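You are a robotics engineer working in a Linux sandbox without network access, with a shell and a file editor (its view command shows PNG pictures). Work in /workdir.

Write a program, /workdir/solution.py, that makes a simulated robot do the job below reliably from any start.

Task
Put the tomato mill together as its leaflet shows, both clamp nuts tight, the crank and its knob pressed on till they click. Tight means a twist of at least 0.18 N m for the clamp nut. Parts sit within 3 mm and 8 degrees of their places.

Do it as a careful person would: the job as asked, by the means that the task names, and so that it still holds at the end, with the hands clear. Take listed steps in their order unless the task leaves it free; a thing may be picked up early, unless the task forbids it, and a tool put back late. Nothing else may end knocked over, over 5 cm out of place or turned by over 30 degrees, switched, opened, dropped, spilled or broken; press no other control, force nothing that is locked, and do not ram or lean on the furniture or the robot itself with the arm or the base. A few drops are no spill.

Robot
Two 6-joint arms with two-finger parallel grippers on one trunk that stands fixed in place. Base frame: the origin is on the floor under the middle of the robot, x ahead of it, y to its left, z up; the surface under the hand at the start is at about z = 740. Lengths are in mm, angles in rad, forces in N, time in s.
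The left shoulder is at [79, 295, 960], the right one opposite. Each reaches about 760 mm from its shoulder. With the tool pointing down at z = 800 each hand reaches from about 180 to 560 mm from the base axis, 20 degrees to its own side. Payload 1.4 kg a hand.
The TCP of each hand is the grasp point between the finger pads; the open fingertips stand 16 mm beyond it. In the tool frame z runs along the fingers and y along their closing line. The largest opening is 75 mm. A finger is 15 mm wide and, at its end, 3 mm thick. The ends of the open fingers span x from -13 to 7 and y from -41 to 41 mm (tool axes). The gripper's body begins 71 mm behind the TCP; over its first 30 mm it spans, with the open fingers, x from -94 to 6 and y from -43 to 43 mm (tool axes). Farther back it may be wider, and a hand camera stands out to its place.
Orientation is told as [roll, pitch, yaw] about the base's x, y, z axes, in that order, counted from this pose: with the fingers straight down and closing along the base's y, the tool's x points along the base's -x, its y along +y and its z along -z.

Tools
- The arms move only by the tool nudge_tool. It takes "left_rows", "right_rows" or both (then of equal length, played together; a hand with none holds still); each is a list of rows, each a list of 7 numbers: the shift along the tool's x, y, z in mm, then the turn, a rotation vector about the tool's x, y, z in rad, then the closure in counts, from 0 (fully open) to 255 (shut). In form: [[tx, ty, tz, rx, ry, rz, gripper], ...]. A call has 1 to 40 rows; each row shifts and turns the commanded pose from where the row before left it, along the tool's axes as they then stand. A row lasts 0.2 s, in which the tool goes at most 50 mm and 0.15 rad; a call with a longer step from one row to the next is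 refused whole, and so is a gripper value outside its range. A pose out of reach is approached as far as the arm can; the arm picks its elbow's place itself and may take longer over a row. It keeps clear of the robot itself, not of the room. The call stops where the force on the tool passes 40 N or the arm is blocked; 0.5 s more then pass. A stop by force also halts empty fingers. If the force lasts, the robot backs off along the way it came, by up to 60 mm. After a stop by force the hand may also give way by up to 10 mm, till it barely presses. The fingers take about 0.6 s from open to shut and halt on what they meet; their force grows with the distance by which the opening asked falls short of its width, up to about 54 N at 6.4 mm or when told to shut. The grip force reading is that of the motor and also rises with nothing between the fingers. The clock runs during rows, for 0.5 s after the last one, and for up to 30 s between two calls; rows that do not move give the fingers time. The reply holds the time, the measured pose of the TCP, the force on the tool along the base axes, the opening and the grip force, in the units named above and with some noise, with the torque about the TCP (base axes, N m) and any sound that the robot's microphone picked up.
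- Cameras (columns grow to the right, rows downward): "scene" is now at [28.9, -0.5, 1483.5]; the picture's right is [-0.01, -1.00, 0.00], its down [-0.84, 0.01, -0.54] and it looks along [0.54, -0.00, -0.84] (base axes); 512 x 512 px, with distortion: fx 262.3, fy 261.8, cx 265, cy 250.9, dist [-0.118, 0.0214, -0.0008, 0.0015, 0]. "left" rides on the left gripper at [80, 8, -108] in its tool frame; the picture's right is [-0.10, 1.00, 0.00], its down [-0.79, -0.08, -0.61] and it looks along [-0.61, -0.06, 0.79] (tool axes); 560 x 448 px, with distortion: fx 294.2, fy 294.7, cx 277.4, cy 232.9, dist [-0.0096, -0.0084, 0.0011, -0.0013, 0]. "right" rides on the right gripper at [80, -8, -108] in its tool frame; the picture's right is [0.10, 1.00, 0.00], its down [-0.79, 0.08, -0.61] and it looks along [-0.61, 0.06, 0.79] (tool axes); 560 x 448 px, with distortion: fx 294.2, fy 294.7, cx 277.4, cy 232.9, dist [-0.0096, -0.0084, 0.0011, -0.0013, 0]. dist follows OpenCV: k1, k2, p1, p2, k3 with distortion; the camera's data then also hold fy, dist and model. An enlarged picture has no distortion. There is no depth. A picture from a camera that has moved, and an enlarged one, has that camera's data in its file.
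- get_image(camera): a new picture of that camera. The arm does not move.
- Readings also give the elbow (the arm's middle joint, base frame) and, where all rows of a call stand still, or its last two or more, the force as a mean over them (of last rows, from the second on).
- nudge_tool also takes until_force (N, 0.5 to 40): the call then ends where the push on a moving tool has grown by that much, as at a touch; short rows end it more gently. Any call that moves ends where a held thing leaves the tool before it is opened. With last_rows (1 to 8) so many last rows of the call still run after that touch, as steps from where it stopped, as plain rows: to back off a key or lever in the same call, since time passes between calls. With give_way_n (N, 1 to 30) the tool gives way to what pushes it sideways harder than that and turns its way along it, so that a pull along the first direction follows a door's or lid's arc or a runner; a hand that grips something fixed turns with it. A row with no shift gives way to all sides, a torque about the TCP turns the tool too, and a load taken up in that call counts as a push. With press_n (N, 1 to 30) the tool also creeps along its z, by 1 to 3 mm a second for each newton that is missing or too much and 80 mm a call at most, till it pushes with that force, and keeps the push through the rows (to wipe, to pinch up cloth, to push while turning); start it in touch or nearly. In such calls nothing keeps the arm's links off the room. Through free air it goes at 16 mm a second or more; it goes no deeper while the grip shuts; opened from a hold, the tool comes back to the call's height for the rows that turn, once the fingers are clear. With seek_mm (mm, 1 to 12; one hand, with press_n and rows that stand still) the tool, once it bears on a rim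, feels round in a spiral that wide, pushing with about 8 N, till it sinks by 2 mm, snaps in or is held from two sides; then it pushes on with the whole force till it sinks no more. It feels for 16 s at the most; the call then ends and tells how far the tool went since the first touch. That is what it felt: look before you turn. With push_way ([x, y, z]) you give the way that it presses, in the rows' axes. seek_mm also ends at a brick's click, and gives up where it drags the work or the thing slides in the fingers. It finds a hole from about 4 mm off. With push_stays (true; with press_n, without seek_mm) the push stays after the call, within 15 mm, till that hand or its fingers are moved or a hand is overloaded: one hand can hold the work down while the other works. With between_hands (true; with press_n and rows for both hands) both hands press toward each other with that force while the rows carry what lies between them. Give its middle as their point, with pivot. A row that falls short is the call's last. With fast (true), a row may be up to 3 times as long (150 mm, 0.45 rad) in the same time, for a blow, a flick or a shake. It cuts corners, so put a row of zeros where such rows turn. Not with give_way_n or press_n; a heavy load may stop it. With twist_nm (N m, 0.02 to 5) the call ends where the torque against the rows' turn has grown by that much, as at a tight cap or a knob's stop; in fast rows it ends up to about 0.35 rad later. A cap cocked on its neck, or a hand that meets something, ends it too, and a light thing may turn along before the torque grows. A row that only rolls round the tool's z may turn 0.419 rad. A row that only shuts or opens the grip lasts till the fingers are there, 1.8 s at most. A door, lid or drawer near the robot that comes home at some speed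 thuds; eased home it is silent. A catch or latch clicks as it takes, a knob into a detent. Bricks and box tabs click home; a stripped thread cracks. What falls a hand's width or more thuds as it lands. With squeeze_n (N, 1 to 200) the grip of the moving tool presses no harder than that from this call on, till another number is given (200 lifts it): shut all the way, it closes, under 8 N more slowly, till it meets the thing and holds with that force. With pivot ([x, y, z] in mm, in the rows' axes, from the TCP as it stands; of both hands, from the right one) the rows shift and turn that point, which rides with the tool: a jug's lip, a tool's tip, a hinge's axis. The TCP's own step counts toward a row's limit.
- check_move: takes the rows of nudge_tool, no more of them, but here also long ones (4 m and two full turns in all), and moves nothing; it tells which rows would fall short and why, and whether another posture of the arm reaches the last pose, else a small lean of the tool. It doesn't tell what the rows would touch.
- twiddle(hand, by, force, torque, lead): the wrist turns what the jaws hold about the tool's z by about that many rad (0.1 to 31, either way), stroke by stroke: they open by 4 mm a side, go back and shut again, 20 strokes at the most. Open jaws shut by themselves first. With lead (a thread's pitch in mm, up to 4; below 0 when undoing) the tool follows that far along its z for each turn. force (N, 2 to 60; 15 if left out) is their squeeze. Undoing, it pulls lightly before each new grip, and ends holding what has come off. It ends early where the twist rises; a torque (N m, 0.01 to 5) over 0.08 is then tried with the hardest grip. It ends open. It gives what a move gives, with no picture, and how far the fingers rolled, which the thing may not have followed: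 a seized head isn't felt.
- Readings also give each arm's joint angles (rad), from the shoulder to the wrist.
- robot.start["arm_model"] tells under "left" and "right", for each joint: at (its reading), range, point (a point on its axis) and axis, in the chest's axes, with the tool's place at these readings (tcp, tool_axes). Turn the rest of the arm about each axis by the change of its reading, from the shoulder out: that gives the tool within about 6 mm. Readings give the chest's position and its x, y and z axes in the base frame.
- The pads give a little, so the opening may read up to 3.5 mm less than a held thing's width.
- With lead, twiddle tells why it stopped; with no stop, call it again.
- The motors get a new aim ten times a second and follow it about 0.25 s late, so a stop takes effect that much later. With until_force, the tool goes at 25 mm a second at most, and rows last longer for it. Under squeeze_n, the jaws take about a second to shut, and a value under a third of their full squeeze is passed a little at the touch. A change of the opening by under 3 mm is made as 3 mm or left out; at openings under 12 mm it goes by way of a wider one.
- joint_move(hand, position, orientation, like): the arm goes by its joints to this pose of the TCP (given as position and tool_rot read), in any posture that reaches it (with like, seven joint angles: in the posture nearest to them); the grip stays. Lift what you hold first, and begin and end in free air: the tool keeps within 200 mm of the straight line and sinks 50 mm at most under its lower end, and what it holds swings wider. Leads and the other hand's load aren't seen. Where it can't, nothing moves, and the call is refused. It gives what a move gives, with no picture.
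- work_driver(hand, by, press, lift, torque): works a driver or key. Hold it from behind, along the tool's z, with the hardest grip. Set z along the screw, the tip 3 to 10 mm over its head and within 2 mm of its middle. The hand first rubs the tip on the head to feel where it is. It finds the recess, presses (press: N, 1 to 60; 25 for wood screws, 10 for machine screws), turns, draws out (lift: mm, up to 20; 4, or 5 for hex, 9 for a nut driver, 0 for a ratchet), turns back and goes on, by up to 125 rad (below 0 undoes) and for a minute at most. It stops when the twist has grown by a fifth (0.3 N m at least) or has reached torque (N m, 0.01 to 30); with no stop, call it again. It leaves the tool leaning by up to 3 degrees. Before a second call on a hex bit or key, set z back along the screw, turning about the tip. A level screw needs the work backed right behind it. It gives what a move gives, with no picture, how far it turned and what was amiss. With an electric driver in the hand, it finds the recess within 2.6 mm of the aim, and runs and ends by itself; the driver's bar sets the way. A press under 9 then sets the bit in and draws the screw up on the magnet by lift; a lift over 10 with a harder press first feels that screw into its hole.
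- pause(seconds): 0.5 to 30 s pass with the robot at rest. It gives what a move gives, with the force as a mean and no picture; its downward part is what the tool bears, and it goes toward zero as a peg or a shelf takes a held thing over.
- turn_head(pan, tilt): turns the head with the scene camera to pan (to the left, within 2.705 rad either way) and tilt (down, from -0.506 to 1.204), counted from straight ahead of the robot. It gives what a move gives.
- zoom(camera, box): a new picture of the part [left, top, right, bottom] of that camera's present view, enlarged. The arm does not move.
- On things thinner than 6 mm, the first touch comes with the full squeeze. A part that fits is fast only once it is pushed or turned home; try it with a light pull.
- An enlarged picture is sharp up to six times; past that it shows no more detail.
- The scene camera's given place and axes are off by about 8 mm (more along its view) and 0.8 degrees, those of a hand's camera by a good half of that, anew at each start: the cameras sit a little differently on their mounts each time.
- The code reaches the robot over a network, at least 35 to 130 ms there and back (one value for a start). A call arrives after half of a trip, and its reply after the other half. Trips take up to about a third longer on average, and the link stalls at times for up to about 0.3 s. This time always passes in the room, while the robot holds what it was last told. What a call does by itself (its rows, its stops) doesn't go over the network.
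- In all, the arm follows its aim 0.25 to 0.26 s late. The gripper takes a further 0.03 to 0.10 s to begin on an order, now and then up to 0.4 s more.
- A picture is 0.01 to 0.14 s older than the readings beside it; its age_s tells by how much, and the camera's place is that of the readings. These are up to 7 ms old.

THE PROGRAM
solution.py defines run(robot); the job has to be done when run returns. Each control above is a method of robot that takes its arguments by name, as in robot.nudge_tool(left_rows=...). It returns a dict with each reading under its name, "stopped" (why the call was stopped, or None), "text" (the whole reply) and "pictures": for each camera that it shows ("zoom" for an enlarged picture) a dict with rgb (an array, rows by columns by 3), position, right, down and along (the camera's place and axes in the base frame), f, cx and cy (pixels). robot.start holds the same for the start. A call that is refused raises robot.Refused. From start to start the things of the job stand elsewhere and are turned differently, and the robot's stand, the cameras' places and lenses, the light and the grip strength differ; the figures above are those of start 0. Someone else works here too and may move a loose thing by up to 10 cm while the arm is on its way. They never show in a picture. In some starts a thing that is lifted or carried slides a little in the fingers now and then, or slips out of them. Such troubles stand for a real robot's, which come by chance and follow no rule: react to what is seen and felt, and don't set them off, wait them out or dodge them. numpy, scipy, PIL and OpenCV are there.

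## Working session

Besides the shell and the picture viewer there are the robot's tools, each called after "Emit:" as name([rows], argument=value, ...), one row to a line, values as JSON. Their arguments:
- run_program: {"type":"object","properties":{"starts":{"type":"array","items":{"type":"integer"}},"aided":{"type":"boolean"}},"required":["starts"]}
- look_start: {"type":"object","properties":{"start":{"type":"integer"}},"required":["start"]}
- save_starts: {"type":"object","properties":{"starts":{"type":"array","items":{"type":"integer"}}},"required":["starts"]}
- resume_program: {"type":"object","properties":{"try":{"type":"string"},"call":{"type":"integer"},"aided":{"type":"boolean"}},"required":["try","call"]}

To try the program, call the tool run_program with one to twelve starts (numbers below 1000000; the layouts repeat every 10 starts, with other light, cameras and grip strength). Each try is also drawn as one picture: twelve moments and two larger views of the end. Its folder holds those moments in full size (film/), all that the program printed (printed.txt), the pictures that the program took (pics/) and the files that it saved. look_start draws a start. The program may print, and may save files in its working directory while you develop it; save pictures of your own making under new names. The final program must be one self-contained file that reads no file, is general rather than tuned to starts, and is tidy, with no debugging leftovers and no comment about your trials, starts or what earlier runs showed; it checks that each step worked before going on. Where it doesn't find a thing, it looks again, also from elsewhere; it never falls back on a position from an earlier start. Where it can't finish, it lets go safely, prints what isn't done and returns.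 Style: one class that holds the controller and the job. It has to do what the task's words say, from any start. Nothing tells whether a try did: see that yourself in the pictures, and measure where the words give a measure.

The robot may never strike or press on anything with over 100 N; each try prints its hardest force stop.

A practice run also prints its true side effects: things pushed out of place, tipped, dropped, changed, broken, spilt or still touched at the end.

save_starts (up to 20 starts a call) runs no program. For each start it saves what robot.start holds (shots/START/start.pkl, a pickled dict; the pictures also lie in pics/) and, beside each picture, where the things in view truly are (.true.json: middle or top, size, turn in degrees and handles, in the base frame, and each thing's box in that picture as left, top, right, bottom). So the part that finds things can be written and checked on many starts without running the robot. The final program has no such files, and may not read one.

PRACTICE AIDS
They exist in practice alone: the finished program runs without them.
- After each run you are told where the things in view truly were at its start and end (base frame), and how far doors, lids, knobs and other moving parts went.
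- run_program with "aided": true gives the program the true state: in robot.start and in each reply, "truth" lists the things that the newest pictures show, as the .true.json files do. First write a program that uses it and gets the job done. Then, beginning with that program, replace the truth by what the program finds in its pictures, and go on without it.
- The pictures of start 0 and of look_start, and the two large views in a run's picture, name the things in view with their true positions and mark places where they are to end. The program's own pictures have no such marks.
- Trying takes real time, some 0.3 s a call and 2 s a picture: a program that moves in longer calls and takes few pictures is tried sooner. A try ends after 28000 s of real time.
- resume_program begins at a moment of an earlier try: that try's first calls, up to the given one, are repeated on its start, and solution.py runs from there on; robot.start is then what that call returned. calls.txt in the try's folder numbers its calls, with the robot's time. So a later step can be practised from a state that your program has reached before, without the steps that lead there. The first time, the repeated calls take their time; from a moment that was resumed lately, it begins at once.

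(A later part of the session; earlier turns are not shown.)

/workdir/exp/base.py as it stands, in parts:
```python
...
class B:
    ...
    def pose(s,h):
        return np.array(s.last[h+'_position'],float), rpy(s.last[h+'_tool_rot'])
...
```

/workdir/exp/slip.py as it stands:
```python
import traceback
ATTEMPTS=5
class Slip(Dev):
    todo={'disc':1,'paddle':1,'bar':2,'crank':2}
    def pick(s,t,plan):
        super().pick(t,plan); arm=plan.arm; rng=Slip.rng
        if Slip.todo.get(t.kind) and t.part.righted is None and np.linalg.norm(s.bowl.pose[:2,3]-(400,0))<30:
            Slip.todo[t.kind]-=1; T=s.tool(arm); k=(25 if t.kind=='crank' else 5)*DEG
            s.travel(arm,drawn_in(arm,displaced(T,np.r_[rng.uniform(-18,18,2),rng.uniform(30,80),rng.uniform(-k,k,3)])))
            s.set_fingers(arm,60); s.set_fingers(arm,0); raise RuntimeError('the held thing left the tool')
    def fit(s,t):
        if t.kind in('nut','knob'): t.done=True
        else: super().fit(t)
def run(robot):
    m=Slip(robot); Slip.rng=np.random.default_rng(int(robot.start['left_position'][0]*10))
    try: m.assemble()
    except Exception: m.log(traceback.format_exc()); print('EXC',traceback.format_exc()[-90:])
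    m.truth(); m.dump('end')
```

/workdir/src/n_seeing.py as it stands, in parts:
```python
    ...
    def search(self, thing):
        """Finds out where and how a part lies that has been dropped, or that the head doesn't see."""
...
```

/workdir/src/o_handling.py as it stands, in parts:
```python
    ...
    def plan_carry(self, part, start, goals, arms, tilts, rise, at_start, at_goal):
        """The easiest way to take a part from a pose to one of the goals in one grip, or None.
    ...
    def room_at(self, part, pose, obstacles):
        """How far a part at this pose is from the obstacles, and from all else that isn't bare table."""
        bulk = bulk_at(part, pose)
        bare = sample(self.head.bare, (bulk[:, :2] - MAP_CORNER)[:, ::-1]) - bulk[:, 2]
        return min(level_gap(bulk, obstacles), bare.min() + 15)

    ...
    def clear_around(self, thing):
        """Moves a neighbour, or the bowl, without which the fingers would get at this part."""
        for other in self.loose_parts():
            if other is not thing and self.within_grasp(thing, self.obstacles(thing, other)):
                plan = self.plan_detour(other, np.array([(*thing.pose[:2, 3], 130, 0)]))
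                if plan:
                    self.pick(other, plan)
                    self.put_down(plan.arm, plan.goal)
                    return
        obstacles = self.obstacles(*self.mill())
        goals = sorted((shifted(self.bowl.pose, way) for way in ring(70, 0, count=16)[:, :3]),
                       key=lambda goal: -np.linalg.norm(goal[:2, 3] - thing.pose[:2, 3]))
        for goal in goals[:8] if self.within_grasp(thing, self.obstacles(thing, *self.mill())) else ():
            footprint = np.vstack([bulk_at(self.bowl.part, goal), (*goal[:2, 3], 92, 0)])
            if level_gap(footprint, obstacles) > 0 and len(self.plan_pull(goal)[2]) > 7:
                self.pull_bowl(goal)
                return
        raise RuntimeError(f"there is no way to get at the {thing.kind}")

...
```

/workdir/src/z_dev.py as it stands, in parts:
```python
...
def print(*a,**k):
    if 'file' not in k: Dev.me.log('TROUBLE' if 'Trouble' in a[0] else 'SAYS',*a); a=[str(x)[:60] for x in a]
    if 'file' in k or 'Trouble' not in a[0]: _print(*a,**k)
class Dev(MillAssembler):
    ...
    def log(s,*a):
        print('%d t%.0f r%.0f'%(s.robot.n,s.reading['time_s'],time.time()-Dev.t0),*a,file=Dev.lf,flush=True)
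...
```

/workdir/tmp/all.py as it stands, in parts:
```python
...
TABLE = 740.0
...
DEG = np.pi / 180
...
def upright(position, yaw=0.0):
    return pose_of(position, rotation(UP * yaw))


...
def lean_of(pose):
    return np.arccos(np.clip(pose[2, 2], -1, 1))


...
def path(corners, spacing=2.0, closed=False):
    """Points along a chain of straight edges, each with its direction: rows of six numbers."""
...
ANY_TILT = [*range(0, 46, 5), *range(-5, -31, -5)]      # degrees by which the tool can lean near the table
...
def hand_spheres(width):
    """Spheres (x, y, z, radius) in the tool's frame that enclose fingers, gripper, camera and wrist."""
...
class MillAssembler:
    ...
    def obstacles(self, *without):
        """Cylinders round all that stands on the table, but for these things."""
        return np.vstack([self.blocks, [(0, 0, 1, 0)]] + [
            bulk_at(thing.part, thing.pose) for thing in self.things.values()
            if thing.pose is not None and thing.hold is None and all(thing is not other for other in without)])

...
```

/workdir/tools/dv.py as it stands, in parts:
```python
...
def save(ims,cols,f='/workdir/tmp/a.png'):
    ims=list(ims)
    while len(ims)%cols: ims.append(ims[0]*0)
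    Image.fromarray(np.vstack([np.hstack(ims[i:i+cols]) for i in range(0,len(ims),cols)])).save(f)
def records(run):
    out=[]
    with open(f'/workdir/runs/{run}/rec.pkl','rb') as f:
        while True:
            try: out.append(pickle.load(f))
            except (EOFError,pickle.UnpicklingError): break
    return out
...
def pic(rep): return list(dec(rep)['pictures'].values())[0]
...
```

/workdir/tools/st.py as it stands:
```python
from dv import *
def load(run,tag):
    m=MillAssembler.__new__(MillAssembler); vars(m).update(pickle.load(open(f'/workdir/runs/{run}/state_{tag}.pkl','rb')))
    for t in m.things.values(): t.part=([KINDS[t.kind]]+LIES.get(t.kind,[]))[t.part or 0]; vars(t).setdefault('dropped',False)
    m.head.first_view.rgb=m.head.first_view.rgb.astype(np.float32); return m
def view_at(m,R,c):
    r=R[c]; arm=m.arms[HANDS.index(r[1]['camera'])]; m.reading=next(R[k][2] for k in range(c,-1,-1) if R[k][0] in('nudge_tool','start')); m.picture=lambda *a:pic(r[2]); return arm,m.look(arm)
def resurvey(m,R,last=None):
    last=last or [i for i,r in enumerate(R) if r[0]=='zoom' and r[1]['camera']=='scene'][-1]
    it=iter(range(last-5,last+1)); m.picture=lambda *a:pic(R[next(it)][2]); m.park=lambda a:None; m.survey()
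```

Emit:
run_program(starts=[80,81,82,73,84,85,86,87,88,89], aided=true)

```text
start 80: the program ran to its end; ended at 593 s after 324 calls; force stops 0; side effects: none; picture: runs/032_start80/film.png
truly, at the start (base frame, mm): tomato mill bowl middle [571.0, 99.0, 805.0], turned -87.0 degrees; sieve disc middle [446.0, -146.0, 751.0], turned 96.0 degrees; mill paddle middle [654.0, -129.0, 789.0], turned 101.0 degrees; bridge bar middle [514.0, -254.0, 754.0], turned 5.0 degrees; bearing bush middle [421.0, -44.0, 748.0], turned 143.0 degrees; clamp nut middle [367.0, 111.0, 747.0], turned -132.0 degrees; clamp nut middle [289.0, 160.0, 747.0], turned -60.0 degrees; mill crank middle [288.0, 251.0, 753.0], turned -73.0 degrees; crank knob middle [387.0, 245.0, 760.0], turned -6.0 degrees; wooden rest middle [514.0, -254.0, 746.0], turned 5.0 degrees; mozzarella slice middle [457.0, 378.0, 754.0], turned -90.0 degrees; sausage slice middle [523.0, 378.0, 754.0], turned -53.0 degrees; mozzarella slice middle [460.0, 442.0, 754.0], turned 90.0 degrees
truly, at the end (base frame, mm): tomato mill bowl middle [445.0, 11.0, 805.0], turned -178.0 degrees; sieve disc middle [395.0, 9.0, 794.0], turned 107.0 degrees; mill paddle middle [395.0, 10.0, 834.0], turned -178.0 degrees; bridge bar middle [495.0, -290.0, 742.0], turned 2.0 degrees; bearing bush middle [311.0, -182.0, 748.0], turned -165.0 degrees; clamp nut middle [334.0, 355.0, 747.0], turned -132.0 degrees; clamp nut middle [289.0, 160.0, 747.0], turned -60.0 degrees; mill crank middle [288.0, 251.0, 753.0], turned -73.0 degrees; crank knob middle [387.0, 245.0, 760.0], turned -6.0 degrees; mozzarella slice middle [460.0, 442.0, 754.0], turned 90.0 degrees; mozzarella slice middle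 [457.0, 378.0, 754.0], turned -90.0 degrees; tomato half middle [526.0, 442.0, 756.0], turned 127.0 degrees; sausage slice middle [523.0, 378.0, 754.0], turned -53.0 degrees; prep board middle [557.0, 410.0, 744.0], turned -90.0 degrees; tomato half middle [592.0, 442.0, 756.0], turned 164.0 degrees; sausage slice middle [589.0, 378.0, 754.0], turned -16.0 degrees
Not fitted: bar, bush, nut 1, nut 2, crank, knob.

start 81: the program ran to its end; ended at 697 s after 390 calls; force stops 0; side effects: none; picture: runs/032_start81/film.png
truly, at the start (base frame, mm): tomato mill bowl middle [565.0, -22.0, 805.0], turned -88.0 degrees; sieve disc middle [353.0, -139.0, 751.0], turned 116.0 degrees; mill paddle middle [538.0, -247.0, 789.0], turned 84.0 degrees; bridge bar middle [568.0, -345.0, 754.0], turned 7.0 degrees; bearing bush middle [405.0, -15.0, 748.0], turned -21.0 degrees; clamp nut middle [656.0, 172.0, 747.0], turned 141.0 degrees; clamp nut middle [446.0, 154.0, 747.0], turned -166.0 degrees; mill crank middle [354.0, 222.0, 753.0], turned 169.0 degrees; crank knob middle [360.0, 104.0, 760.0], turned 58.0 degrees; mozzarella slice middle [457.0, 278.0, 754.0], turned -90.0 degrees; mozzarella slice middle [460.0, 342.0, 754.0], turned 90.0 degrees; sausage slice middle [523.0, 278.0, 754.0], turned -53.0 degrees; tomato half middle [526.0, 342.0, 756.0], turned 127.0 degrees; prep board middle [557.0, 310.0, 744.0], turned -90.0 degrees; sausage slice middle [589.0, 278.0, 754.0], turned -16.0 degrees; tomato half middle [592.0, 342.0, 756.0], turned 164.0 degrees
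truly, at the end (base frame, mm): tomato mill bowl middle [456.0, 9.0, 805.0], turned -178.0 degrees; sieve disc middle [405.0, 8.0, 794.0], turned 167.0 degrees; mill paddle middle [405.0, 8.0, 834.0], turned -178.0 degrees; bridge bar middle [532.0, -374.0, 742.0], turned 3.0 degrees; bearing bush middle [424.0, -234.0, 748.0], turned -31.0 degrees; clamp nut middle [656.0, 172.0, 747.0], turned 141.0 degrees; clamp nut middle [446.0, 154.0, 747.0], turned -166.0 degrees; mill crank middle [354.0, 222.0, 753.0], turned 169.0 degrees; crank knob middle [339.0, 322.0, 760.0], turned 87.0 degrees; mozzarella slice middle [460.0, 342.0, 754.0], turned 90.0 degrees; mozzarella slice middle [457.0, 278.0, 754.0], turned -90.0 degrees; tomato half middle [526.0, 342.0, 756.0], turned 127.0 degrees; sausage slice middle [523.0, 278.0, 754.0], turned -53.0 degrees; pizza base middle [557.0, 565.0, 761.0], turned -90.0 degrees; round board middle [557.0, 565.0, 746.0], turned 90.0 degrees; wooden rest middle [567.0, -327.0, 746.0], turned 8.0 degrees
Not fitted: bar, bush, nut 1, nut 2, crank, knob.

start 82: the program ran to its end; ended at 598 s after 316 calls; force stops 0; side effects: none; picture: runs/032_start82/film.png
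truly, at the start (base frame, mm): tomato mill bowl middle [588.0, -84.0, 805.0], turned -86.0 degrees; sieve disc middle [398.0, -287.0, 751.0], turned 98.0 degrees; mill paddle middle [599.0, -290.0, 789.0], turned -1.0 degrees; bridge bar middle [542.0, -385.0, 754.0], turned -1.0 degrees; bearing bush middle [378.0, -44.0, 748.0], turned 45.0 degrees; clamp nut middle [309.0, -75.0, 747.0], turned 28.0 degrees; clamp nut middle [475.0, 127.0, 747.0], turned 161.0 degrees; mill crank middle [618.0, 133.0, 753.0], turned -30.0 degrees; crank knob middle [374.0, 198.0, 760.0], turned 27.0 degrees; mozzarella slice middle [457.0, 228.0, 754.0], turned -90.0 degrees; mozzarella slice middle [460.0, 292.0, 754.0], turned 90.0 degrees; sausage slice middle [523.0, 228.0, 754.0], turned -53.0 degrees; tomato half middle [526.0, 292.0, 756.0], turned 127.0 degrees; wooden rest middle [542.0, -385.0, 746.0], turned -1.0 degrees; prep board middle [557.0, 260.0, 744.0], turned -90.0 degrees
truly, at the end (base frame, mm): tomato mill bowl middle [457.0, 1.0, 805.0], turned -179.0 degrees; sieve disc middle [407.0, 1.0, 794.0], turned 142.0 degrees; mill paddle middle [407.0, 1.0, 834.0], turned 1.0 degrees; bridge bar middle [533.0, -351.0, 742.0], turned -1.0 degrees; bearing bush middle [320.0, -179.0, 748.0], turned 23.0 degrees; clamp nut middle [227.0, -84.0, 747.0], turned 29.0 degrees; clamp nut middle [475.0, 127.0, 747.0], turned 161.0 degrees; mill crank middle [618.0, 133.0, 753.0], turned -30.0 degrees; crank knob middle [374.0, 198.0, 760.0], turned 27.0 degrees; mozzarella slice middle [460.0, 292.0, 754.0], turned 90.0 degrees; mozzarella slice middle [457.0, 228.0, 754.0], turned -90.0 degrees; wooden rest middle [541.0, -386.0, 746.0], turned -1.0 degrees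; pizza base middle [557.0, 515.0, 761.0], turned -90.0 degrees; tomato half middle [526.0, 292.0, 756.0], turned 127.0 degrees; round board middle [557.0, 515.0, 746.0], turned 90.0 degrees; sausage slice middle [523.0, 228.0, 754.0], turned -53.0 degrees
Not fitted: bar, bush, nut 1, nut 2, crank, knob.

start 73: the program ran to its end; ended at 908 s after 532 calls; force stops 0; side effects: none; picture: runs/032_start73/film.png
truly, at the start (base frame, mm): tomato mill bowl middle [582.0, 24.0, 805.0], turned -90.0 degrees; sieve disc middle [356.0, -114.0, 751.0], turned -100.0 degrees; mill paddle middle [651.0, -195.0, 789.0], turned 110.0 degrees; bridge bar middle [456.0, -231.0, 754.0], turned -6.0 degrees; bearing bush middle [392.0, 41.0, 748.0], turned 104.0 degrees; clamp nut middle [420.0, -17.0, 747.0], turned 80.0 degrees; clamp nut middle [503.0, 220.0, 747.0], turned -34.0 degrees; mill crank middle [579.0, 225.0, 753.0], turned -80.0 degrees; crank knob middle [410.0, 213.0, 760.0], turned 64.0 degrees; wooden rest middle [456.0, -231.0, 746.0], turned -6.0 degrees; mozzarella slice middle [507.0, 328.0, 754.0], turned -90.0 degrees; mozzarella slice middle [510.0, 392.0, 754.0], turned 90.0 degrees; sausage slice middle [573.0, 328.0, 754.0], turned -53.0 degrees
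truly, at the end (base frame, mm): tomato mill bowl middle [451.0, 17.0, 805.0], turned -177.0 degrees; sieve disc middle [401.0, 15.0, 794.0], turned -91.0 degrees; mill paddle middle [401.0, 15.0, 834.0], turned -177.0 degrees; bridge bar middle [402.0, 16.0, 855.0], turned 93.0 degrees; bearing bush middle [401.0, 15.0, 858.0], turned 166.0 degrees; clamp nut middle [286.0, -277.0, 747.0], turned -20.0 degrees; clamp nut middle [503.0, 220.0, 747.0], turned -34.0 degrees; mill crank middle [374.0, 15.0, 883.0], turned -179.0 degrees; crank knob middle [410.0, 213.0, 760.0], turned 64.0 degrees; mozzarella slice middle [510.0, 392.0, 754.0], turned 90.0 degrees; mozzarella slice middle [507.0, 328.0, 754.0], turned -90.0 degrees; wooden rest middle [456.0, -233.0, 746.0], turned -6.0 degrees; tomato half middle [576.0, 392.0, 756.0], turned 127.0 degrees; sausage slice middle [573.0, 328.0, 754.0], turned -53.0 degrees; prep board middle [607.0, 360.0, 744.0], turned -90.0 degrees
The tomato mill is assembled.

start 84: the program ran to its end; ended at 526 s after 287 calls; force stops 0; side effects: none; picture: runs/032_start84/film.png
truly, at the start (base frame, mm): tomato mill bowl middle [513.0, 34.0, 805.0], turned -88.0 degrees; sieve disc middle [336.0, -206.0, 751.0], turned 138.0 degrees; mill paddle middle [559.0, -204.0, 789.0], turned 93.0 degrees; bridge bar middle [625.0, -310.0, 754.0], turned 11.0 degrees; bearing bush middle [362.0, 132.0, 748.0], turned 27.0 degrees; clamp nut middle [261.0, 101.0, 747.0], turned 179.0 degrees; clamp nut middle [329.0, -12.0, 747.0], turned 25.0 degrees; mill crank middle [530.0, 234.0, 753.0], turned 95.0 degrees; crank knob middle [425.0, 242.0, 760.0], turned 149.0 degrees; wooden rest middle [625.0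, -310.0, 746.0], turned 11.0 degrees; mozzarella slice middle [457.0, 328.0, 754.0], turned -90.0 degrees; mozzarella slice middle [460.0, 392.0, 754.0], turned 90.0 degrees; tomato half middle [526.0, 392.0, 756.0], turned 127.0 degrees; prep board middle [557.0, 360.0, 744.0], turned -90.0 degrees; sausage slice middle [589.0, 328.0, 754.0], turned -16.0 degrees
truly, at the end (base frame, mm): 
Not fitted: bar, bush, nut 1, nut 2, crank, knob.

start 85: the program ran to its end; ended at 401 s after 190 calls; force stops 0; side effects: none; picture: runs/032_start85/film.png
truly, at the start (base frame, mm): tomato mill bowl middle [582.0, 74.0, 805.0], turned -90.0 degrees; sieve disc middle [497.0, -145.0, 751.0], turned -3.0 degrees; mill paddle middle [642.0, -142.0, 789.0], turned 105.0 degrees; bridge bar middle [528.0, -260.0, 754.0], turned 12.0 degrees; bearing bush middle [326.0, 221.0, 748.0], turned 157.0 degrees; clamp nut middle [426.0, -23.0, 747.0], turned -63.0 degrees; clamp nut middle [554.0, 261.0, 747.0], turned 21.0 degrees; mill crank middle [321.0, 142.0, 753.0], turned 41.0 degrees; crank knob middle [435.0, 239.0, 760.0], turned 33.0 degrees; wooden rest middle [528.0, -260.0, 746.0], turned 12.0 degrees; mozzarella slice middle [507.0, 378.0, 754.0], turned -90.0 degrees; mozzarella slice middle [510.0, 442.0, 754.0], turned 90.0 degrees; sausage slice middle [573.0, 378.0, 754.0], turned -53.0 degrees
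truly, at the end (base frame, mm): tomato mill bowl middle [633.0, 74.0, 805.0], turned -90.0 degrees; sieve disc middle [474.0, -124.0, 751.0], turned -5.0 degrees; mill paddle middle [642.0, -142.0, 789.0], turned 105.0 degrees; bridge bar middle [528.0, -260.0, 754.0], turned 12.0 degrees; bearing bush middle [326.0, 221.0, 748.0], turned 157.0 degrees; clamp nut middle [289.0, -179.0, 747.0], turned 134.0 degrees; clamp nut middle [554.0, 261.0, 747.0], turned 21.0 degrees; mill crank middle [321.0, 142.0, 753.0], turned 41.0 degrees; crank knob middle [435.0, 239.0, 760.0], turned 33.0 degrees; mozzarella slice middle [510.0, 442.0, 754.0], turned 90.0 degrees; mozzarella slice middle [507.0, 378.0, 754.0], turned -90.0 degrees; tomato half middle [576.0, 442.0, 756.0], turned 127.0 degrees; sausage slice middle [573.0, 378.0, 754.0], turned -53.0 degrees; wooden rest middle [528.0, -260.0, 746.0], turned 12.0 degrees; prep board middle [607.0, 410.0, 744.0], turned -90.0 degrees
Not fitted: disc, paddle, bar, bush, nut 1, nut 2, crank, kn

start 86: the program ran to its end; ended at 531 s after 296 calls; force stops 0; side effects: none; picture: runs/032_start86/film.png
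truly, at the start (base frame, mm): tomato mill bowl middle [561.0, -27.0, 805.0], turned -91.0 degrees; sieve disc middle [321.0, -267.0, 751.0], turned 54.0 degrees; mill paddle middle [579.0, -245.0, 789.0], turned -15.0 degrees; bridge bar middle [554.0, -357.0, 754.0], turned 7.0 degrees; bearing bush middle [374.0, -96.0, 748.0], turned 47.0 degrees; clamp nut middle [433.0, 182.0, 747.0], turned -14.0 degrees; clamp nut middle [331.0, 168.0, 747.0], turned 14.0 degrees; mill crank middle [549.0, 189.0, 753.0], turned 138.0 degrees; crank knob middle [361.0, 38.0, 760.0], turned -49.0 degrees; mozzarella slice middle [457.0, 278.0, 754.0], turned -90.0 degrees; mozzarella slice middle [460.0, 342.0, 754.0], turned 90.0 degrees; sausage slice middle [523.0, 278.0, 754.0], turned -53.0 degrees; tomato half middle [526.0, 342.0, 756.0], turned 127.0 degrees; prep board middle [557.0, 310.0, 744.0], turned -90.0 degrees; sausage slice middle [589.0, 278.0, 754.0], turned -16.0 degrees; tomato half middle [592.0, 342.0, 756.0], turned 164.0 degrees
truly, at the end (base frame, mm): tomato mill bowl middle [451.0, 9.0, 805.0], turned -178.0 degrees; sieve disc middle [401.0, 7.0, 794.0], turned 70.0 degrees; mill paddle middle [401.0, 7.0, 834.0], turned 2.0 degrees; bridge bar middle [539.0, -388.0, 742.0], turned -2.0 degrees; bearing bush middle [299.0, -159.0, 748.0], turned -12.0 degrees; clamp nut middle [433.0, 182.0, 747.0], turned -14.0 degrees; clamp nut middle [331.0, 168.0, 747.0], turned 14.0 degrees; mill crank middle [549.0, 189.0, 753.0], turned 138.0 degrees; crank knob middle [337.0, 263.0, 760.0], turned -20.0 degrees; mozzarella slice middle [460.0, 342.0, 754.0], turned 90.0 degrees; mozzarella slice middle [457.0, 278.0, 754.0], turned -90.0 degrees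; tomato half middle [526.0, 342.0, 756.0], turned 127.0 degrees; pizza base middle [557.0, 565.0, 761.0], turned -90.0 degrees; sausage slice middle [523.0, 278.0, 754.0], turned -53.0 degrees; round board middle [557.0, 565.0, 746.0], turned 90.0 degrees; wooden rest middle [558.0, -330.0, 746.0], turned -11.0 degrees
Not fitted: bar, bush, nut 1, nut 2, crank, knob.

start 87: the program ran to its end; ended at 703 s after 440 calls; force stops 0; side effects: none; picture: runs/032_start87/film.png
truly, at the start (base frame, mm): tomato mill bowl middle [532.0, 74.0, 805.0], turned -90.0 degrees; sieve disc middle [460.0, -149.0, 751.0], turned 1.0 degrees; mill paddle middle [594.0, -140.0, 789.0], turned 94.0 degrees; bridge bar middle [503.0, -265.0, 754.0], turned -6.0 degrees; bearing bush middle [330.0, 104.0, 748.0], turned -74.0 degrees; clamp nut middle [645.0, 276.0, 747.0], turned -99.0 degrees; clamp nut middle [575.0, 254.0, 747.0], turned 171.0 degrees; mill crank middle [464.0, 294.0, 753.0], turned -28.0 degrees; crank knob middle [375.0, 231.0, 760.0], turned 8.0 degrees; wooden rest middle [503.0, -265.0, 746.0], turned -6.0 degrees; mozzarella slice middle [457.0, 378.0, 754.0], turned -90.0 degrees; mozzarella slice middle [460.0, 442.0, 754.0], turned 90.0 degrees; tomato half middle [526.0, 442.0, 756.0], turned 127.0 degrees
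truly, at the end (base frame, mm): tomato mill bowl middle [451.0, 5.0, 805.0], turned -178.0 degrees; sieve disc middle [399.0, 4.0, 794.0], turned 21.0 degrees; mill paddle middle [399.0, 3.0, 834.0], turned -177.0 degrees; bridge bar middle [399.0, 4.0, 855.0], turned 92.0 degrees; bearing bush middle [399.0, 4.0, 858.0], turned -119.0 degrees; clamp nut middle [645.0, 276.0, 747.0], turned -99.0 degrees; clamp nut middle [575.0, 254.0, 747.0], turned 171.0 degrees; mill crank middle [372.0, 1.0, 883.0], turned -176.0 degrees; crank knob middle [375.0, 231.0, 760.0], turned 8.0 degrees; mozzarella slice middle [460.0, 442.0, 754.0], turned 90.0 degrees; mozzarella slice middle [457.0, 378.0, 754.0], turned -90.0 degrees; tomato half middle [526.0, 442.0, 756.0], turned 127.0 degrees; sausage slice middle [523.0, 378.0, 754.0], turned -53.0 degrees; prep board middle [557.0, 410.0, 744.0], turned -90.0 degrees; wooden rest middle [503.0, -264.0, 746.0], turned -6.0 degrees; tomato half middle [592.0, 442.0, 756.0], turned 164.0 degrees
The tomato mill is assembled.

start 88: the program ran to its end; ended at 590 s after 320 calls; force stops 0; side effects: none; picture: runs/032_start88/film.png
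truly, at the start (base frame, mm): tomato mill bowl middle [546.0, 24.0, 805.0], turned -98.0 degrees; sieve disc middle [304.0, -207.0, 751.0], turned 6.0 degrees; mill paddle middle [651.0, -219.0, 789.0], turned -1.0 degrees; bridge bar middle [500.0, -315.0, 754.0], turned -10.0 degrees; bearing bush middle [367.0, 46.0, 748.0], turned 6.0 degrees; clamp nut middle [349.0, 98.0, 747.0], turned 57.0 degrees; clamp nut middle [382.0, -113.0, 747.0], turned -53.0 degrees; mill crank middle [603.0, 227.0, 753.0], turned -39.0 degrees; crank knob middle [269.0, 97.0, 760.0], turned -65.0 degrees; wooden rest middle [500.0, -315.0, 746.0], turned -10.0 degrees; mozzarella slice middle [457.0, 328.0, 754.0], turned -90.0 degrees; sausage slice middle [523.0, 328.0, 754.0], turned -53.0 degrees; mozzarella slice middle [460.0, 392.0, 754.0], turned 90.0 degrees
truly, at the end (base frame, mm): tomato mill bowl middle [454.0, 7.0, 805.0], turned -179.0 degrees; sieve disc middle [403.0, 6.0, 794.0], turned 2.0 degrees; mill paddle middle [403.0, 6.0, 834.0], turned 2.0 degrees; bridge bar middle [504.0, -358.0, 742.0], turned -8.0 degrees; bearing bush middle [338.0, 301.0, 748.0], turned 115.0 degrees; clamp nut middle [342.0, 201.0, 747.0], turned 98.0 degrees; clamp nut middle [426.0, -198.0, 747.0], turned -2.0 degrees; mill crank middle [603.0, 227.0, 753.0], turned -39.0 degrees; crank knob middle [269.0, 97.0, 760.0], turned -65.0 degrees; mozzarella slice middle [460.0, 392.0, 754.0], turned 90.0 degrees; mozzarella slice middle [457.0, 328.0, 754.0], turned -90.0 degrees; tomato half middle [526.0, 392.0, 756.0], turned 127.0 degrees; wooden rest middle [500.0, -314.0, 746.0], turned -10.0 degrees; sausage slice middle [523.0, 328.0, 754.0], turned -53.0 degrees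; prep board middle [557.0, 360.0, 744.0], turned -90.0 degrees; pizza base middle [557.0, 615.0, 761.0], turned -90.0 degrees
Not fitted: bar, bush, nut 1, nut 2, crank, knob.

start 89: the program ran to its end; ended at 530 s after 301 calls; force stops 0; side effects: none; picture: runs/032_start89/film.png
truly, at the start (base frame, mm): tomato mill bowl middle [532.0, 24.0, 805.0], turned -90.0 degrees; sieve disc middle [343.0, -8.0, 751.0], turned -178.0 degrees; mill paddle middle [526.0, -206.0, 789.0], turned -8.0 degrees; bridge bar middle [496.0, -324.0, 754.0], turned -3.0 degrees; bearing bush middle [388.0, 170.0, 748.0], turned -128.0 degrees; clamp nut middle [624.0, 254.0, 747.0], turned 15.0 degrees; clamp nut middle [339.0, 222.0, 747.0], turned -80.0 degrees; mill crank middle [463.0, 213.0, 753.0], turned -29.0 degrees; crank knob middle [623.0, -160.0, 760.0], turned -121.0 degrees; mozzarella slice middle [460.0, 392.0, 754.0], turned 90.0 degrees; mozzarella slice middle [457.0, 328.0, 754.0], turned -90.0 degrees; wooden rest middle [496.0, -324.0, 746.0], turned -3.0 degrees; tomato half middle [526.0, 392.0, 756.0], turned 127.0 degrees; sausage slice middle [523.0, 328.0, 754.0], turned -53.0 degrees; prep board middle [557.0, 360.0, 744.0], turned -90.0 degrees; pizza base middle [557.0, 615.0, 761.0], turned -90.0 degrees
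truly, at the end (base frame, mm): tomato mill bowl middle [457.0, 8.0, 805.0], turned -178.0 degrees; sieve disc middle [406.0, 6.0, 794.0], turned 145.0 degrees; mill paddle middle [406.0, 5.0, 834.0], turned 2.0 degrees; bridge bar middle [465.0, -340.0, 754.0], turned -5.0 degrees; bearing bush middle [388.0, 170.0, 748.0], turned -128.0 degrees; clamp nut middle [624.0, 254.0, 747.0], turned 15.0 degrees; clamp nut middle [339.0, 222.0, 747.0], turned -80.0 degrees; mill crank middle [463.0, 213.0, 753.0], turned -29.0 degrees; crank knob middle [692.0, -207.0, 753.0], turned -117.0 degrees; mozzarella slice middle [460.0, 392.0, 754.0], turned 90.0 degrees; mozzarella slice middle [457.0, 328.0, 754.0], turned -90.0 degrees; wooden rest middle [496.0, -324.0, 746.0], turned -4.0 degrees; tomato half middle [526.0, 392.0, 756.0], turned 127.0 degrees; sausage slice middle [523.0, 328.0, 754.0], turned -53.0 degrees; prep board middle [557.0, 360.0, 744.0], turned -90.0 degrees; tomato half middle [592.0, 392.0, 756.0], turned 164.0 degrees
Not fitted: bar, bush, nut 1, nut 2, crank, knob.
```

```bash
cd /workdir; tools/t 032 | sed 's/the held thing left the tool//; s/there is no way to get at the/NOWAY/g'
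```

```text
032_start73 | 42 discL | 57 bushL | 75 nutR | 101 PULL | 112 discL thud !!125 SLIP!! | 140 discL -0 ok | 171 paddleR !!183 SLIP!! | 198 paddleR -0 ok | 232 barR thud !!243 SLIP!! | 258 barR !!272 SLIP!! | 287 barR -1 ok | 324 bushL 19 s1+ -0 ok | 360 crankL thud !!374 SLIP!! | 389 crankL !!399 SLIP!! | 418 crankL !!421 the crank isn't where it was.!! | 440 crankL | 463 crankL | 486 crankL 2 snap ok END t908 r1660
032_start80 | 42 nutL | 60 bushR | 79 discL | 103 PULL | 114 discL !!124 SLIP!! | 139 discL -1 ok | 171 paddleR !!186 SLIP!! | 201 paddleR -2 ok | 235 barR !!245 SLIP!! | 260 barR !!273 SLIP!! !!288 NOWAY bar.!! !!303 NOWAY bar.!! !!318 NOWAY bar.!! END t593 r1206
032_start81 | 42 discR | 59 knobL | 76 bushR | 100 PULL | 114 discR !!118 the disc isn't where it was.!! | 129 discR !!142 SLIP!! | 157 discR !!165 SLIP!! | 180 discR 0 !!210 the bowl isn't where it was.!! -1 ok | 236 paddleR !!247 SLIP!! | 262 paddleR 0 ok | 296 barR thud !!310 SLIP!! | 325 barR !!339 SLIP!! !!354 NOWAY bar.!! !!369 NOWAY bar.!! !!384 NOWAY bar.!! END t697 r1353
032_start82 | 42 nutR !!49 the fingers missed the nut.!! | 60 bushR | 85 PULL | 99 PULL | 114 discR !!126 SLIP!! | 141 discR 0 ok | 172 paddleR thud !!184 SLIP!! | 199 paddleR -0 ok | 236 barR !!250 SLIP!! !!265 NOWAY bar.!! !!280 NOWAY bar.!! !!295 NOWAY bar.!! !!310 NOWAY bar.!! END t598 r1175
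032_start84 | 42 nutL | 57 bushL | 82 PULL | 93 discR thud !!106 SLIP!! | 121 discR -0 ok | 149 paddleR !!161 SLIP!! | 176 paddleR -1 ok | 210 barR !!221 SLIP!! !!236 NOWAY bar.!! !!251 NOWAY bar.!! !!266 NOWAY bar.!! !!281 NOWAY bar.!! END t526 r1129
032_start85 | 42 nutR !!49 the fingers missed the nut.!! | 60 PULL | 74 nutL | 92 discL !!104 SLIP!! | 119 discL !!132 SLIP!! | 147 discL !!157 SLIP!! | 172 discL !!184 SLIP!! END t401 r813
032_start86 | 42 knobL | 60 bushR | 83 PULL | 97 discR thud !!109 SLIP!! | 124 discR 1 ok | 152 paddleR !!166 SLIP!! | 181 paddleR 0 ok | 216 barR !!230 SLIP!! !!245 NOWAY bar.!! !!260 NOWAY bar.!! !!275 NOWAY bar.!! !!290 NOWAY bar.!! END t531 r1089
032_start87 | 42 bushL | 60 discR | 86 PULL | 100 discR !!112 SLIP!! | 127 discR 1 ok | 155 paddleR thud !!169 SLIP!! | 184 paddleR -2 ok | 219 barR !!233 SLIP!! | 248 barR !!259 SLIP!! | 274 barR -1 ok | 308 bushL 19 s1+ 1 ok | 346 crankL !!356 SLIP!! | 371 crankL !!382 SLIP!! | 397 crankL 2 snap ok END t703 r1331
032_start88 | 42 nutL | 57 bushL | 74 nutR | 97 PULL | 111 discR thud !!124 SLIP!! | 139 discR 0 ok | 166 paddleR !!179 SLIP!! | 194 paddleR -1 ok | 228 barR !!240 SLIP!! | 255 barR !!269 SLIP!! !!284 NOWAY bar.!! !!299 NOWAY bar.!! !!314 NOWAY bar.!! END t590 r1195
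032_start89 | 42 discR | 67 PULL | 81 discR !!95 SLIP!! | 110 discR 0 ok | 141 paddleR thud !!155 SLIP!! | 170 paddleR -0 ok | 204 barR !!216 SLIP!! | 231 barR !!239 SLIP!! | 254 barR thud !!265 SLIP!! !!280 NOWAY bar.!! !!295 NOWAY bar.!! END t530 r1112
```

```bash
cd /workdir && tools/l 032_start85 92 104 | cut -c1-200; grep -h "SURVEY" runs/032_start85/log.txt | sed -n 3p | cut -c1-520; tools/slips | grep 032; python3 tools/fits.py 032_start85 92-125 s=400 c=3 | tail -1
```

```text
92 t201 mv3 l [280.7 -178.7 781.3] y48.7 l25.0 lag [0.7 -0.9 5.0] F [0.3 0.2 -2.0] Fm [] w 41.6 
92 t201 PICK disc left [493.8 -148.1 740.0] y90.0 l0.0 tool [489.7 -143.2 765.4] y-50.0 l40.0 goal [400.0 320.0 740.0] y140.0 l0.0 cost 27.0
93 t203 grip l [280.8 -178.7 782.3] y48.6 l24.8 lag [0.6 -0.9 4.0] F [0.7 -1.0 -0.3] Fm [1.1 -1.3 -0.5] w 34.6 
94 t208 mv20 l [486.3 -144.8 818.0] y-49.9 l39.4 lag [3.4 1.7 1.4] F [-0.4 0.7 0.6] Fm [] w 34.6 
95 t208 learn False
95 t208 fit disc [493.5 -148.0 740.0] y90.0 l0.0 share 0.42 n157
96 t210 mv3 l [491.9 -143.1 791.2] y-49.9 l40.5 lag [-0.6 1.7 -4.4] F [-0.3 0.0 1.1] Fm [] w 34.6 
97 t211 mv4 l [491.5 -142.7 768.7] y-49.9 l40.7 lag [-2.8 1.3 -6.1] F [3.7 -3.3 -1.0] Fm [] w 34.6 
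98 t212 mv1 l [489.0 -140.8 760.6] y-50.1 l39.5 lag [-2.2 -1.0 -0.9] F [-3.3 3.0 0.3] Fm [] w 34.6 
99 t213 mv1 l [488.6 -143.7 764.1] y-50.3 l39.7 lag [-1.6 0.2 -0.9] F [-4.9 4.9 1.3] Fm [] w 34.6 
100 t213 mv1 l [489.6 -143.2 763.6] y-50.2 l40.0 lag [-2.0 0.2 0.9] F [1.0 -1.5 0.4] Fm [] w 34.6 
101 t214 mv1 l [489.5 -141.4 762.2] y-49.9 l39.8 lag [-2.1 -1.5 3.9] F [-2.8 2.8 0.2] Fm [] w 34.6 
102 t215 grip l [488.4 -142.7 762.4] y-49.8 l39.8 lag [-1.0 -0.2 3.7] F [0.8 -1.0 -0.2] Fm [1.0 -1.1 -0.0] w 10.6 
103 t217 mv6 l [485.1 -137.9 791.7] y-49.7 l37.7 lag [3.3 -4.7 15.8] F [-3.5 3.0 1.1] Fm [] w 12.2 
104 t218 mv26 l [489.1 -142.8 811.6] y-49.9 l39.6 lag [0.0 0.0 0.0] F [-0.7 1.1 -1.3] Fm [] w 0.0 {'stopped': 'stopped in row 1 (left hand): the held thing left the tool;
104 t218 TROUBLE Trouble: the left hand was stopped in row 1 (left hand): the held thing left the tool; the commanded pose is now the measured one.
60 t131 r398 SURVEY bowl [580.2 19.7 740.7] y-0.6 l0.0; disc [493.8 -148.1 740.0] y90.0 l0.0; paddle [639.4 -146.5 740.0] y105.0 l0.0; bar [523.7 -264.0 752.0] y11.1 l0.0; bush [325.2 220.2 740.0] y90.0 l0.0; nut 1 [554.7 258.6 740.0] y67.3 l0.0; nut 2 [507.7 15.1 740.0] y68.1 l0.0; crank [298.5 123.0 740.0] y40.5 l0.0; knob [435.2 237.2 740.0] y90.0 l0.0; fresh
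032_start73 crank grip t659 slip t663 mv5 row 3 [547.9 243.2 862.3]
032_start81 disc grip t323 slip t326 mv19 row 1 [361.7 -328.0 816.4]
032_start85 disc grip t215 slip t218 mv26 row 1 [489.1 -142.8 811.6]
032_start85 disc grip t275 slip t279 mv33 row 5 [477.1 -123.2 923.6]
032_start85 disc grip t330 slip t335 mv27 row 6 [487.5 -85.9 934.4]
032_start85 disc grip t388 slip t390 mv6 row 6 [470.2 -127.6 799.2]
032_start89 bar grip t403 slip t404 mv6 row 6 [475.0 -331.7 804.1]
```

```bash
cd /workdir && cat > tools/widths <<'E'
#!/usr/bin/env python3
import glob,re,sys,collections
O=collections.defaultdict(list)
for f in sorted(sum((glob.glob(f'/workdir/runs/{r}*/log.txt') for r in sys.argv[2:]),[])):
    L=open(f).readlines(); pick=None
    for i,l in enumerate(L):
        w=l.split()
        if len(w)>4 and w[3]=='PICK': pick=w[4]; n=0
        if len(w)>4 and w[3]=='grip' and pick:
            n+=1
            if n==2:
                W=lambda s:(re.search(r' w ([\d.]+)',s) or [0,'?'])[1]
                O[pick].append('%s/%s>%s%s'%(re.search(r' l(\d+)\.',l)[1],W(l),W(L[i+1]),'!SLIP' if any('row' in x and 'left the tool' in x for x in L[i+1:i+3]) else '')); pick=None
for k in sys.argv[1].split(','): print(k,' '.join(sorted(O[k],key=lambda s:int(s.split('/')[0]))))
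E
chmod +x tools/widths; tools/widths disc,crank 023 027 030 032; tools/widths bar,paddle 027 028 032 | tr ' ' '\n' | grep SLIP
```

```text
disc 0/10.6>10.6 0/10.7>10.7 0/10.8>10.8 0/10.9>10.9 0/10.9>10.9 0/10.7>10.7 0/10.9>10.9 0/10.7>10.7 0/10.8>10.8 0/10.8>10.8 5/10.6>10.6 9/10.8>10.8 14/10.9>10.9 14/10.8>10.8 14/10.7>10.7 14/10.8>10.8 14/10.7>10.7 14/10.7>10.7 14/10.6>10.6 14/10.8>10.8 14/0.0>? 14/10.7>10.7 14/10.6>10.6 14/10.8>10.8 14/10.7>11.8!SLIP 14/10.7>10.7 14/10.8>10.8 14/10.8>10.8 14/10.8>10.8 15/10.6>10.6 15/10.7>10.7 15/49.7>49.7 15/10.8>10.8 15/10.8>10.8 15/10.9>10.9 15/10.7>10.7 15/10.8>10.8 15/10.6>10.6 15/10.6>10.6 15/10.9>10.9 15/10.6>10.6 15/10.8>10.8 15/10.6>10.6 15/10.8>10.8 15/10.8>10.8 15/50.0>50.0 15/10.7>10.7 15/10.7>10.7 15/10.7>10.7 15/10.8>10.8 15/10.8>10.8 15/10.8>10.8 15/10.8>10.8 15/10.8>10.8 19/10.8>10.8 20/10.5>10.5 34/10.7>10.7!SLIP 34/10.8>10.8 34/10.6>0.0!SLIP 35/10.9>10.9 39/10.6>12.2!SLIP 39/10.6>10.6!SLIP 40/10.6>10.6!SLIP
crank 0/21.1>21.1 0/21.6>21.6!SLIP 0/18.8>18.8 10/18.7>18.7!SLIP 10/18.7>18.5 10/18.9>18.9 10/18.6>18.6 10/18.7>18.7 10/21.3>21.3 14/21.2>21.2 14/18.5>18.5 14/18.6>18.6 14/21.0>21.0 14/21.7>21.7 14/18.7>18.7!SLIP 15/18.5>18.5!SLIP 15/18.9>18.9 15/21.4>21.4 15/21.1>21.1 15/21.3>21.3 15/18.8>18.8 15/18.6>18.6 15/21.5>21.5 15/18.7>18.7 15/21.5>21.5 19/21.0>21.0 19/21.1>21.1 20/18.5>18.5 20/18.7>18.7 24/21.2>21.2 24/6.7>6.7 25/21.3>21.3 25/39.4>39.4 30/6.5>6.5
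0/27.5>27.5!SLIP
14/27.5>27.5!SLIP
15/27.6>0.0!SLIP
25/8.8>8.8!SLIP
```

```bash
cd /workdir && tools/l 032_start80 79 95 | cut -c1-150 | grep -v learn; tools/l 032_start85 122 132 | cut -c1-140;  tools/l 032_start81 160 165 | cut -c1-140; cat > tmp/w5.py <<'E'
import sys; sys.path.insert(0,'tools')
from st import *
R=records('032_start85'); ims=[cv2.resize(pic(R[c][2])['rgb'],(560,500)) for c in (95,105)]
save(ims,2)
E
python3 tmp/w5.py
```

```text
79 t160 mv2 r [316.1 -181.5 782.7] y20.3 l0.6 lag [0.8 -0.4 3.1] F [0.7 -0.2 -0.8] Fm [] w 38.2 
79 t160 PICK disc left [454.3 -141.9 740.0] y90.0 l0.0 tool [451.0 -138.0 765.8] y-50.0 l35.0 goal [480.0 220.0 740.0] y130.0 l0.0 cost 14.0
80 t164 mv13 r [250.6 -447.6 997.9] y-30.1 l0.2 lag [-0.6 -2.4 2.1] F [0.9 -0.4 -0.2] Fm [] w 38.2 
81 t164 grip l [251.4 449.1 998.0] y30.2 l0.1 lag [-1.5 1.2 1.5] F [0.0 0.2 -1.2] Fm [-0.4 -0.4 -1.0] w 33.6 
82 t172 mv32 l [451.4 -138.4 825.2] y-49.9 l35.5 lag [-0.4 0.4 -5.4] F [0.5 -0.2 -0.2] Fm [] w 33.6 
83 t172 fit disc [454.1 -141.6 740.0] y90.0 l0.0 share 0.55 n157
84 t173 mv4 l [451.2 -135.9 781.6] y-50.1 l34.1 lag [-0.8 -1.3 2.2] F [-3.2 4.5 0.1] Fm [] w 33.6 
85 t174 mv2 l [452.9 -139.3 769.8] y-49.9 l35.7 lag [-2.8 0.3 -0.3] F [-1.4 2.4 0.3] Fm [] w 33.6 
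86 t175 mv1 l [451.0 -138.5 767.7] y-50.1 l35.2 lag [-2.7 0.9 -1.5] F [-1.9 1.2 -0.4] Fm [] w 33.6 
87 t176 mv1 l [451.0 -137.6 765.8] y-50.0 l35.1 lag [-2.9 0.8 -1.3] F [-0.2 0.6 0.3] Fm [] w 33.6 
88 t177 grip l [450.8 -137.5 764.8] y-50.0 l34.9 lag [-2.6 0.7 -0.3] F [-0.8 1.2 0.6] Fm [-1.4 2.3 0.1] w 10.8 
89 t179 mv6 l [447.5 -132.6 792.0] y-49.9 l32.9 lag [3.3 -5.0 17.8] F [-0.2 0.8 -1.4] Fm [] w 10.8 
90 t185 mv27 l [472.0 220.9 804.4] y-10.1 l34.2 lag [2.8 0.0 5.4] F [1.8 -0.6 -0.8] Fm [] w 10.8 
91 t185 fit disc [9.4 0.1 23.2] y45.5 l145.5 share 0.67 n134
91 t185 hold change [-0.55 0.11 -0.13 -0.07 -0.50 0.00]
92 t186 mv5 l [473.7 221.7 768.4] y-9.9 l34.2 lag [2.9 -0.8 1.0] F [0.2 0.1 -0.3] Fm [] w 10.8 
93 t188 mv3 l [476.6 221.5 764.6] y-9.9 l35.1 lag [0.9 -1.4 -2.2] F [-0.6 0.0 1.6] Fm [] w 10.8 
94 t188 mv1 l [476.7 221.4 765.0] y-9.9 l35.1 lag [-0.1 0.1 -0.4] F [0.3 -0.9 0.0] Fm [] w 10.8 
95 t189 grip l [476.9 221.4 764.9] y-9.9 l35.1 lag [-0.3 0.1 -0.3] F [0.3 0.4 -0.6] Fm [0.6 -0.0 0.5] w 25.9 
122 t268 mv31 l [486.7 -135.5 826.1] y-50.1 l40.6 lag [-1.2 0.0 -6.7] F [0.6 0.3 -0.1] Fm [] w 33.9 
123 t268 learn False
123 t268 fit disc [487.4 -143.0 740.0] y90.0 l0.0 share 0.37 n141
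124 t270 mv4 l [482.3 -136.0 781.5] y-50.1 l39.1 lag [-0.2 -2.0 1.9] F [-2.0 2.6 -0.3] Fm [] w 33.9 
125 t271 mv2 l [484.6 -139.4 769.4] y-49.8 l40.3 lag [-1.6 -0.7 -0.6] F [-2.4 2.2 0.4] Fm [] w 33.9 
126 t272 mv1 l [484.0 -137.9 764.0] y-49.8 l40.5 lag [-2.1 -1.0 1.2] F [4.1 -3.5 -1.5] Fm [] w 33.9 
127 t272 mv1 l [482.5 -138.0 764.2] y-50.0 l39.8 lag [-1.2 -1.0 2.2] F [1.3 -2.5 -0.8] Fm [] w 33.9 
128 t273 mv1 l [482.5 -137.8 764.0] y-50.0 l39.7 lag [-0.6 -1.3 3.5] F [-0.9 0.2 -1.1] Fm [] w 33.9 
129 t274 mv1 l [483.2 -138.2 764.7] y-49.9 l39.9 lag [-0.6 -1.2 4.1] F [0.5 0.4 -0.4] Fm [] w 33.9 
130 t275 grip l [483.1 -138.3 764.5] y-49.9 l39.9 lag [-0.4 -1.1 4.3] F [-0.5 0.7 -0.7] Fm [-1.3 1.0 -0.1] w 10.6 
131 t277 mv6 l [479.5 -131.3 790.9] y-49.5 l37.9 lag [3.6 -7.0 18.5] F [-3.4 3.4 -1.1] Fm [] w 10.6 
132 t279 mv33 l [477.1 -123.2 923.6] y-46.2 l42.1 lag [0.0 0.0 0.0] F [-0.7 -0.3 -0.5] Fm [] w 0.0 {'stopped': 'stopped in row 5 (left hand)
132 t279 TROUBLE Trouble: the left hand was stopped in row 5 (left hand): the held thing left the tool; the commanded pose is now the measur
160 t319 learn (37, 0.04, '[-0.14 -0.09 0.01 0.02 0.05 -0.08]')
160 t319 fit disc [361.1 -328.1 740.0] y90.0 l0.0 share 0.66 n157
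161 t321 mv4 r [359.0 -327.0 787.3] y-10.2 l15.2 lag [-1.1 -0.6 -3.1] F [0.6 -0.5 0.8] Fm [] w 34.0 
162 t322 mv3 r [360.1 -328.2 766.5] y-10.1 l14.7 lag [-1.3 -0.3 -1.9] F [-2.6 -0.2 1.1] Fm [] w 34.0 
163 t323 grip r [360.4 -328.5 766.4] y-10.0 l14.9 lag [-1.6 0.0 -1.8] F [1.0 0.5 -0.1] Fm [0.3 0.2 0.6] w 10.7 
164 t325 mv6 r [356.9 -328.1 807.1] y-10.0 l14.3 lag [3.5 -0.4 4.3] F [0.8 -0.3 -2.5] Fm [] w 11.8 
165 t326 mv19 r [361.7 -328.0 816.4] y-10.0 l15.0 lag [0.0 0.0 0.0] F [-0.8 -0.5 0.8] Fm [] w 0.0 {'stopped': 'stopped in row 1 (right hand)
165 t326 TROUBLE Trouble: the right hand was stopped in row 1 (right hand): the held thing left the tool; the commanded pose is now the meas
```

View /workdir/tmp/a.png

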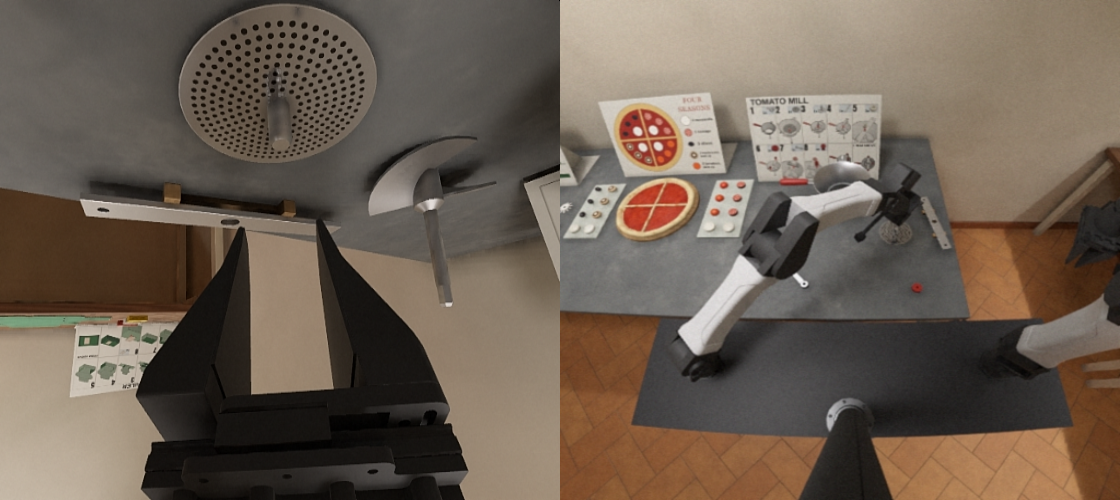

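```bash
cd /workdir && cat > tmp/w5.py <<'E'
import sys; sys.path.insert(0,'tools')
from st import *
for run,h,cs in (('032_start85','left',(102,103,104,130,131,132)),('032_start81','right',(163,164,165)),('032_start80','left',(88,89,90)),('030_start79','left',(493,494,495))):
    R=records(run); print(run,[(c,R[c][2][h+'_gripper_width'],R[c][2][h+'_grasp_force']) for c in cs])
print(R[495][2]['text'][:400])
m=load('032_start85','rec105'); t=m.things['disc']; m.arms[0].held=t.hold=None; t.pose=t.origin; o=m.obstacles(t); sp=hand_spheres(34)
print({t.name:t.pose[:2,3].round().tolist() for t in m.things.values()})
for a in m.arms: p=m.plan_carry(t.part,t.pose,[t.pose],[a],ANY_TILT,25,o,o); print(a.name,p and (p.cost,lean_of(p.pick)/DEG))
for x in range(240,561,40): print(x,' '.join('%3d'%m.room_at(t.part,upright((x,y,TABLE)),o) for y in range(-100,-341,-20)))
E
python3 tmp/w5.py
```

```text
032_start85 [(102, 10.6, 56.7), (103, 12.2, 0.1), (104, 0.0, 43.5), (130, 10.6, 56.8), (131, 10.6, 57.1), (132, 0.0, 43.3)]
032_start81 [(163, 10.7, 58.2), (164, 11.8, 0.1), (165, 0.0, 41.2)]
032_start80 [(88, 10.8, 53.8), (89, 10.8, 54.3), (90, 10.8, 53.6)]
030_start79 [(493, 21.6, 51.3), (494, 21.6, 50.9), (495, 0.0, 30.8)]
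time_s: 791.8
left_position: [434.0, 221.4, 924.9]
left_tool_rot: [0.004, 0.002, 0.113]
left_ft_force: [-2.3, 0.6, -1.0]
left_moment: [-0.01, 0.01, -0.01]
left_gripper_width: 0.0
left_grasp_force: 30.8
left_joint angles: [0.176, 0.618, 0.0, 1.234, 1.293, 1.573, 0.288]
left_elbow: [230.1, 270.1, 1175.0]
right_position: [264.1, -462.4, 1000.0]
right_tool_rot: [-0.056, -0.055, -0.468]
right_ft_force:
{'bowl': [631.0, 18.0], 'disc': [493.0, -148.0], 'paddle': [639.0, -147.0], 'bar': [524.0, -264.0], 'bush': [325.0, 220.0], 'nut 1': [555.0, 259.0], 'nut 2': [280.0, -182.0], 'crank': [298.0, 123.0], 'knob': [435.0, 237.0]}
left (np.float64(29.979712311785185), np.float64(140.00000000292647))
right (np.float64(0.0009128770992395768), np.float64(179.99999914622634))
240   4   4  -6 -18 -24 -20  -9   5   4  -4 -23 -35 -35
280  18  -1 -21 -41 -61 -46 -26  -6  13  -5 -25 -35 -35
320  27  10  -5 -17 -23 -19  -8   6  15  -3 -22 -35 -35
360  48  37  26  19  16  18  24  14   6  -3 -22 -35 -35
400  10   2  -2  -2   3  12   2 -15 -29 -37 -32 -35 -35
440 -24 -35 -35 -35 -33 -22  -8 -27 -46 -61 -46 -35 -35
480 -35 -35 -35 -35 -35 -35 -22 -36 -53 -59 -45 -35 -35
520 -35 -35 -35 -35 -35 -35 -22 -42 -61 -50 -31 -35 -35
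560 -32 -23 -28 -27 -22 -16 -35 -48 -61 -44 -27 -35 -35
```

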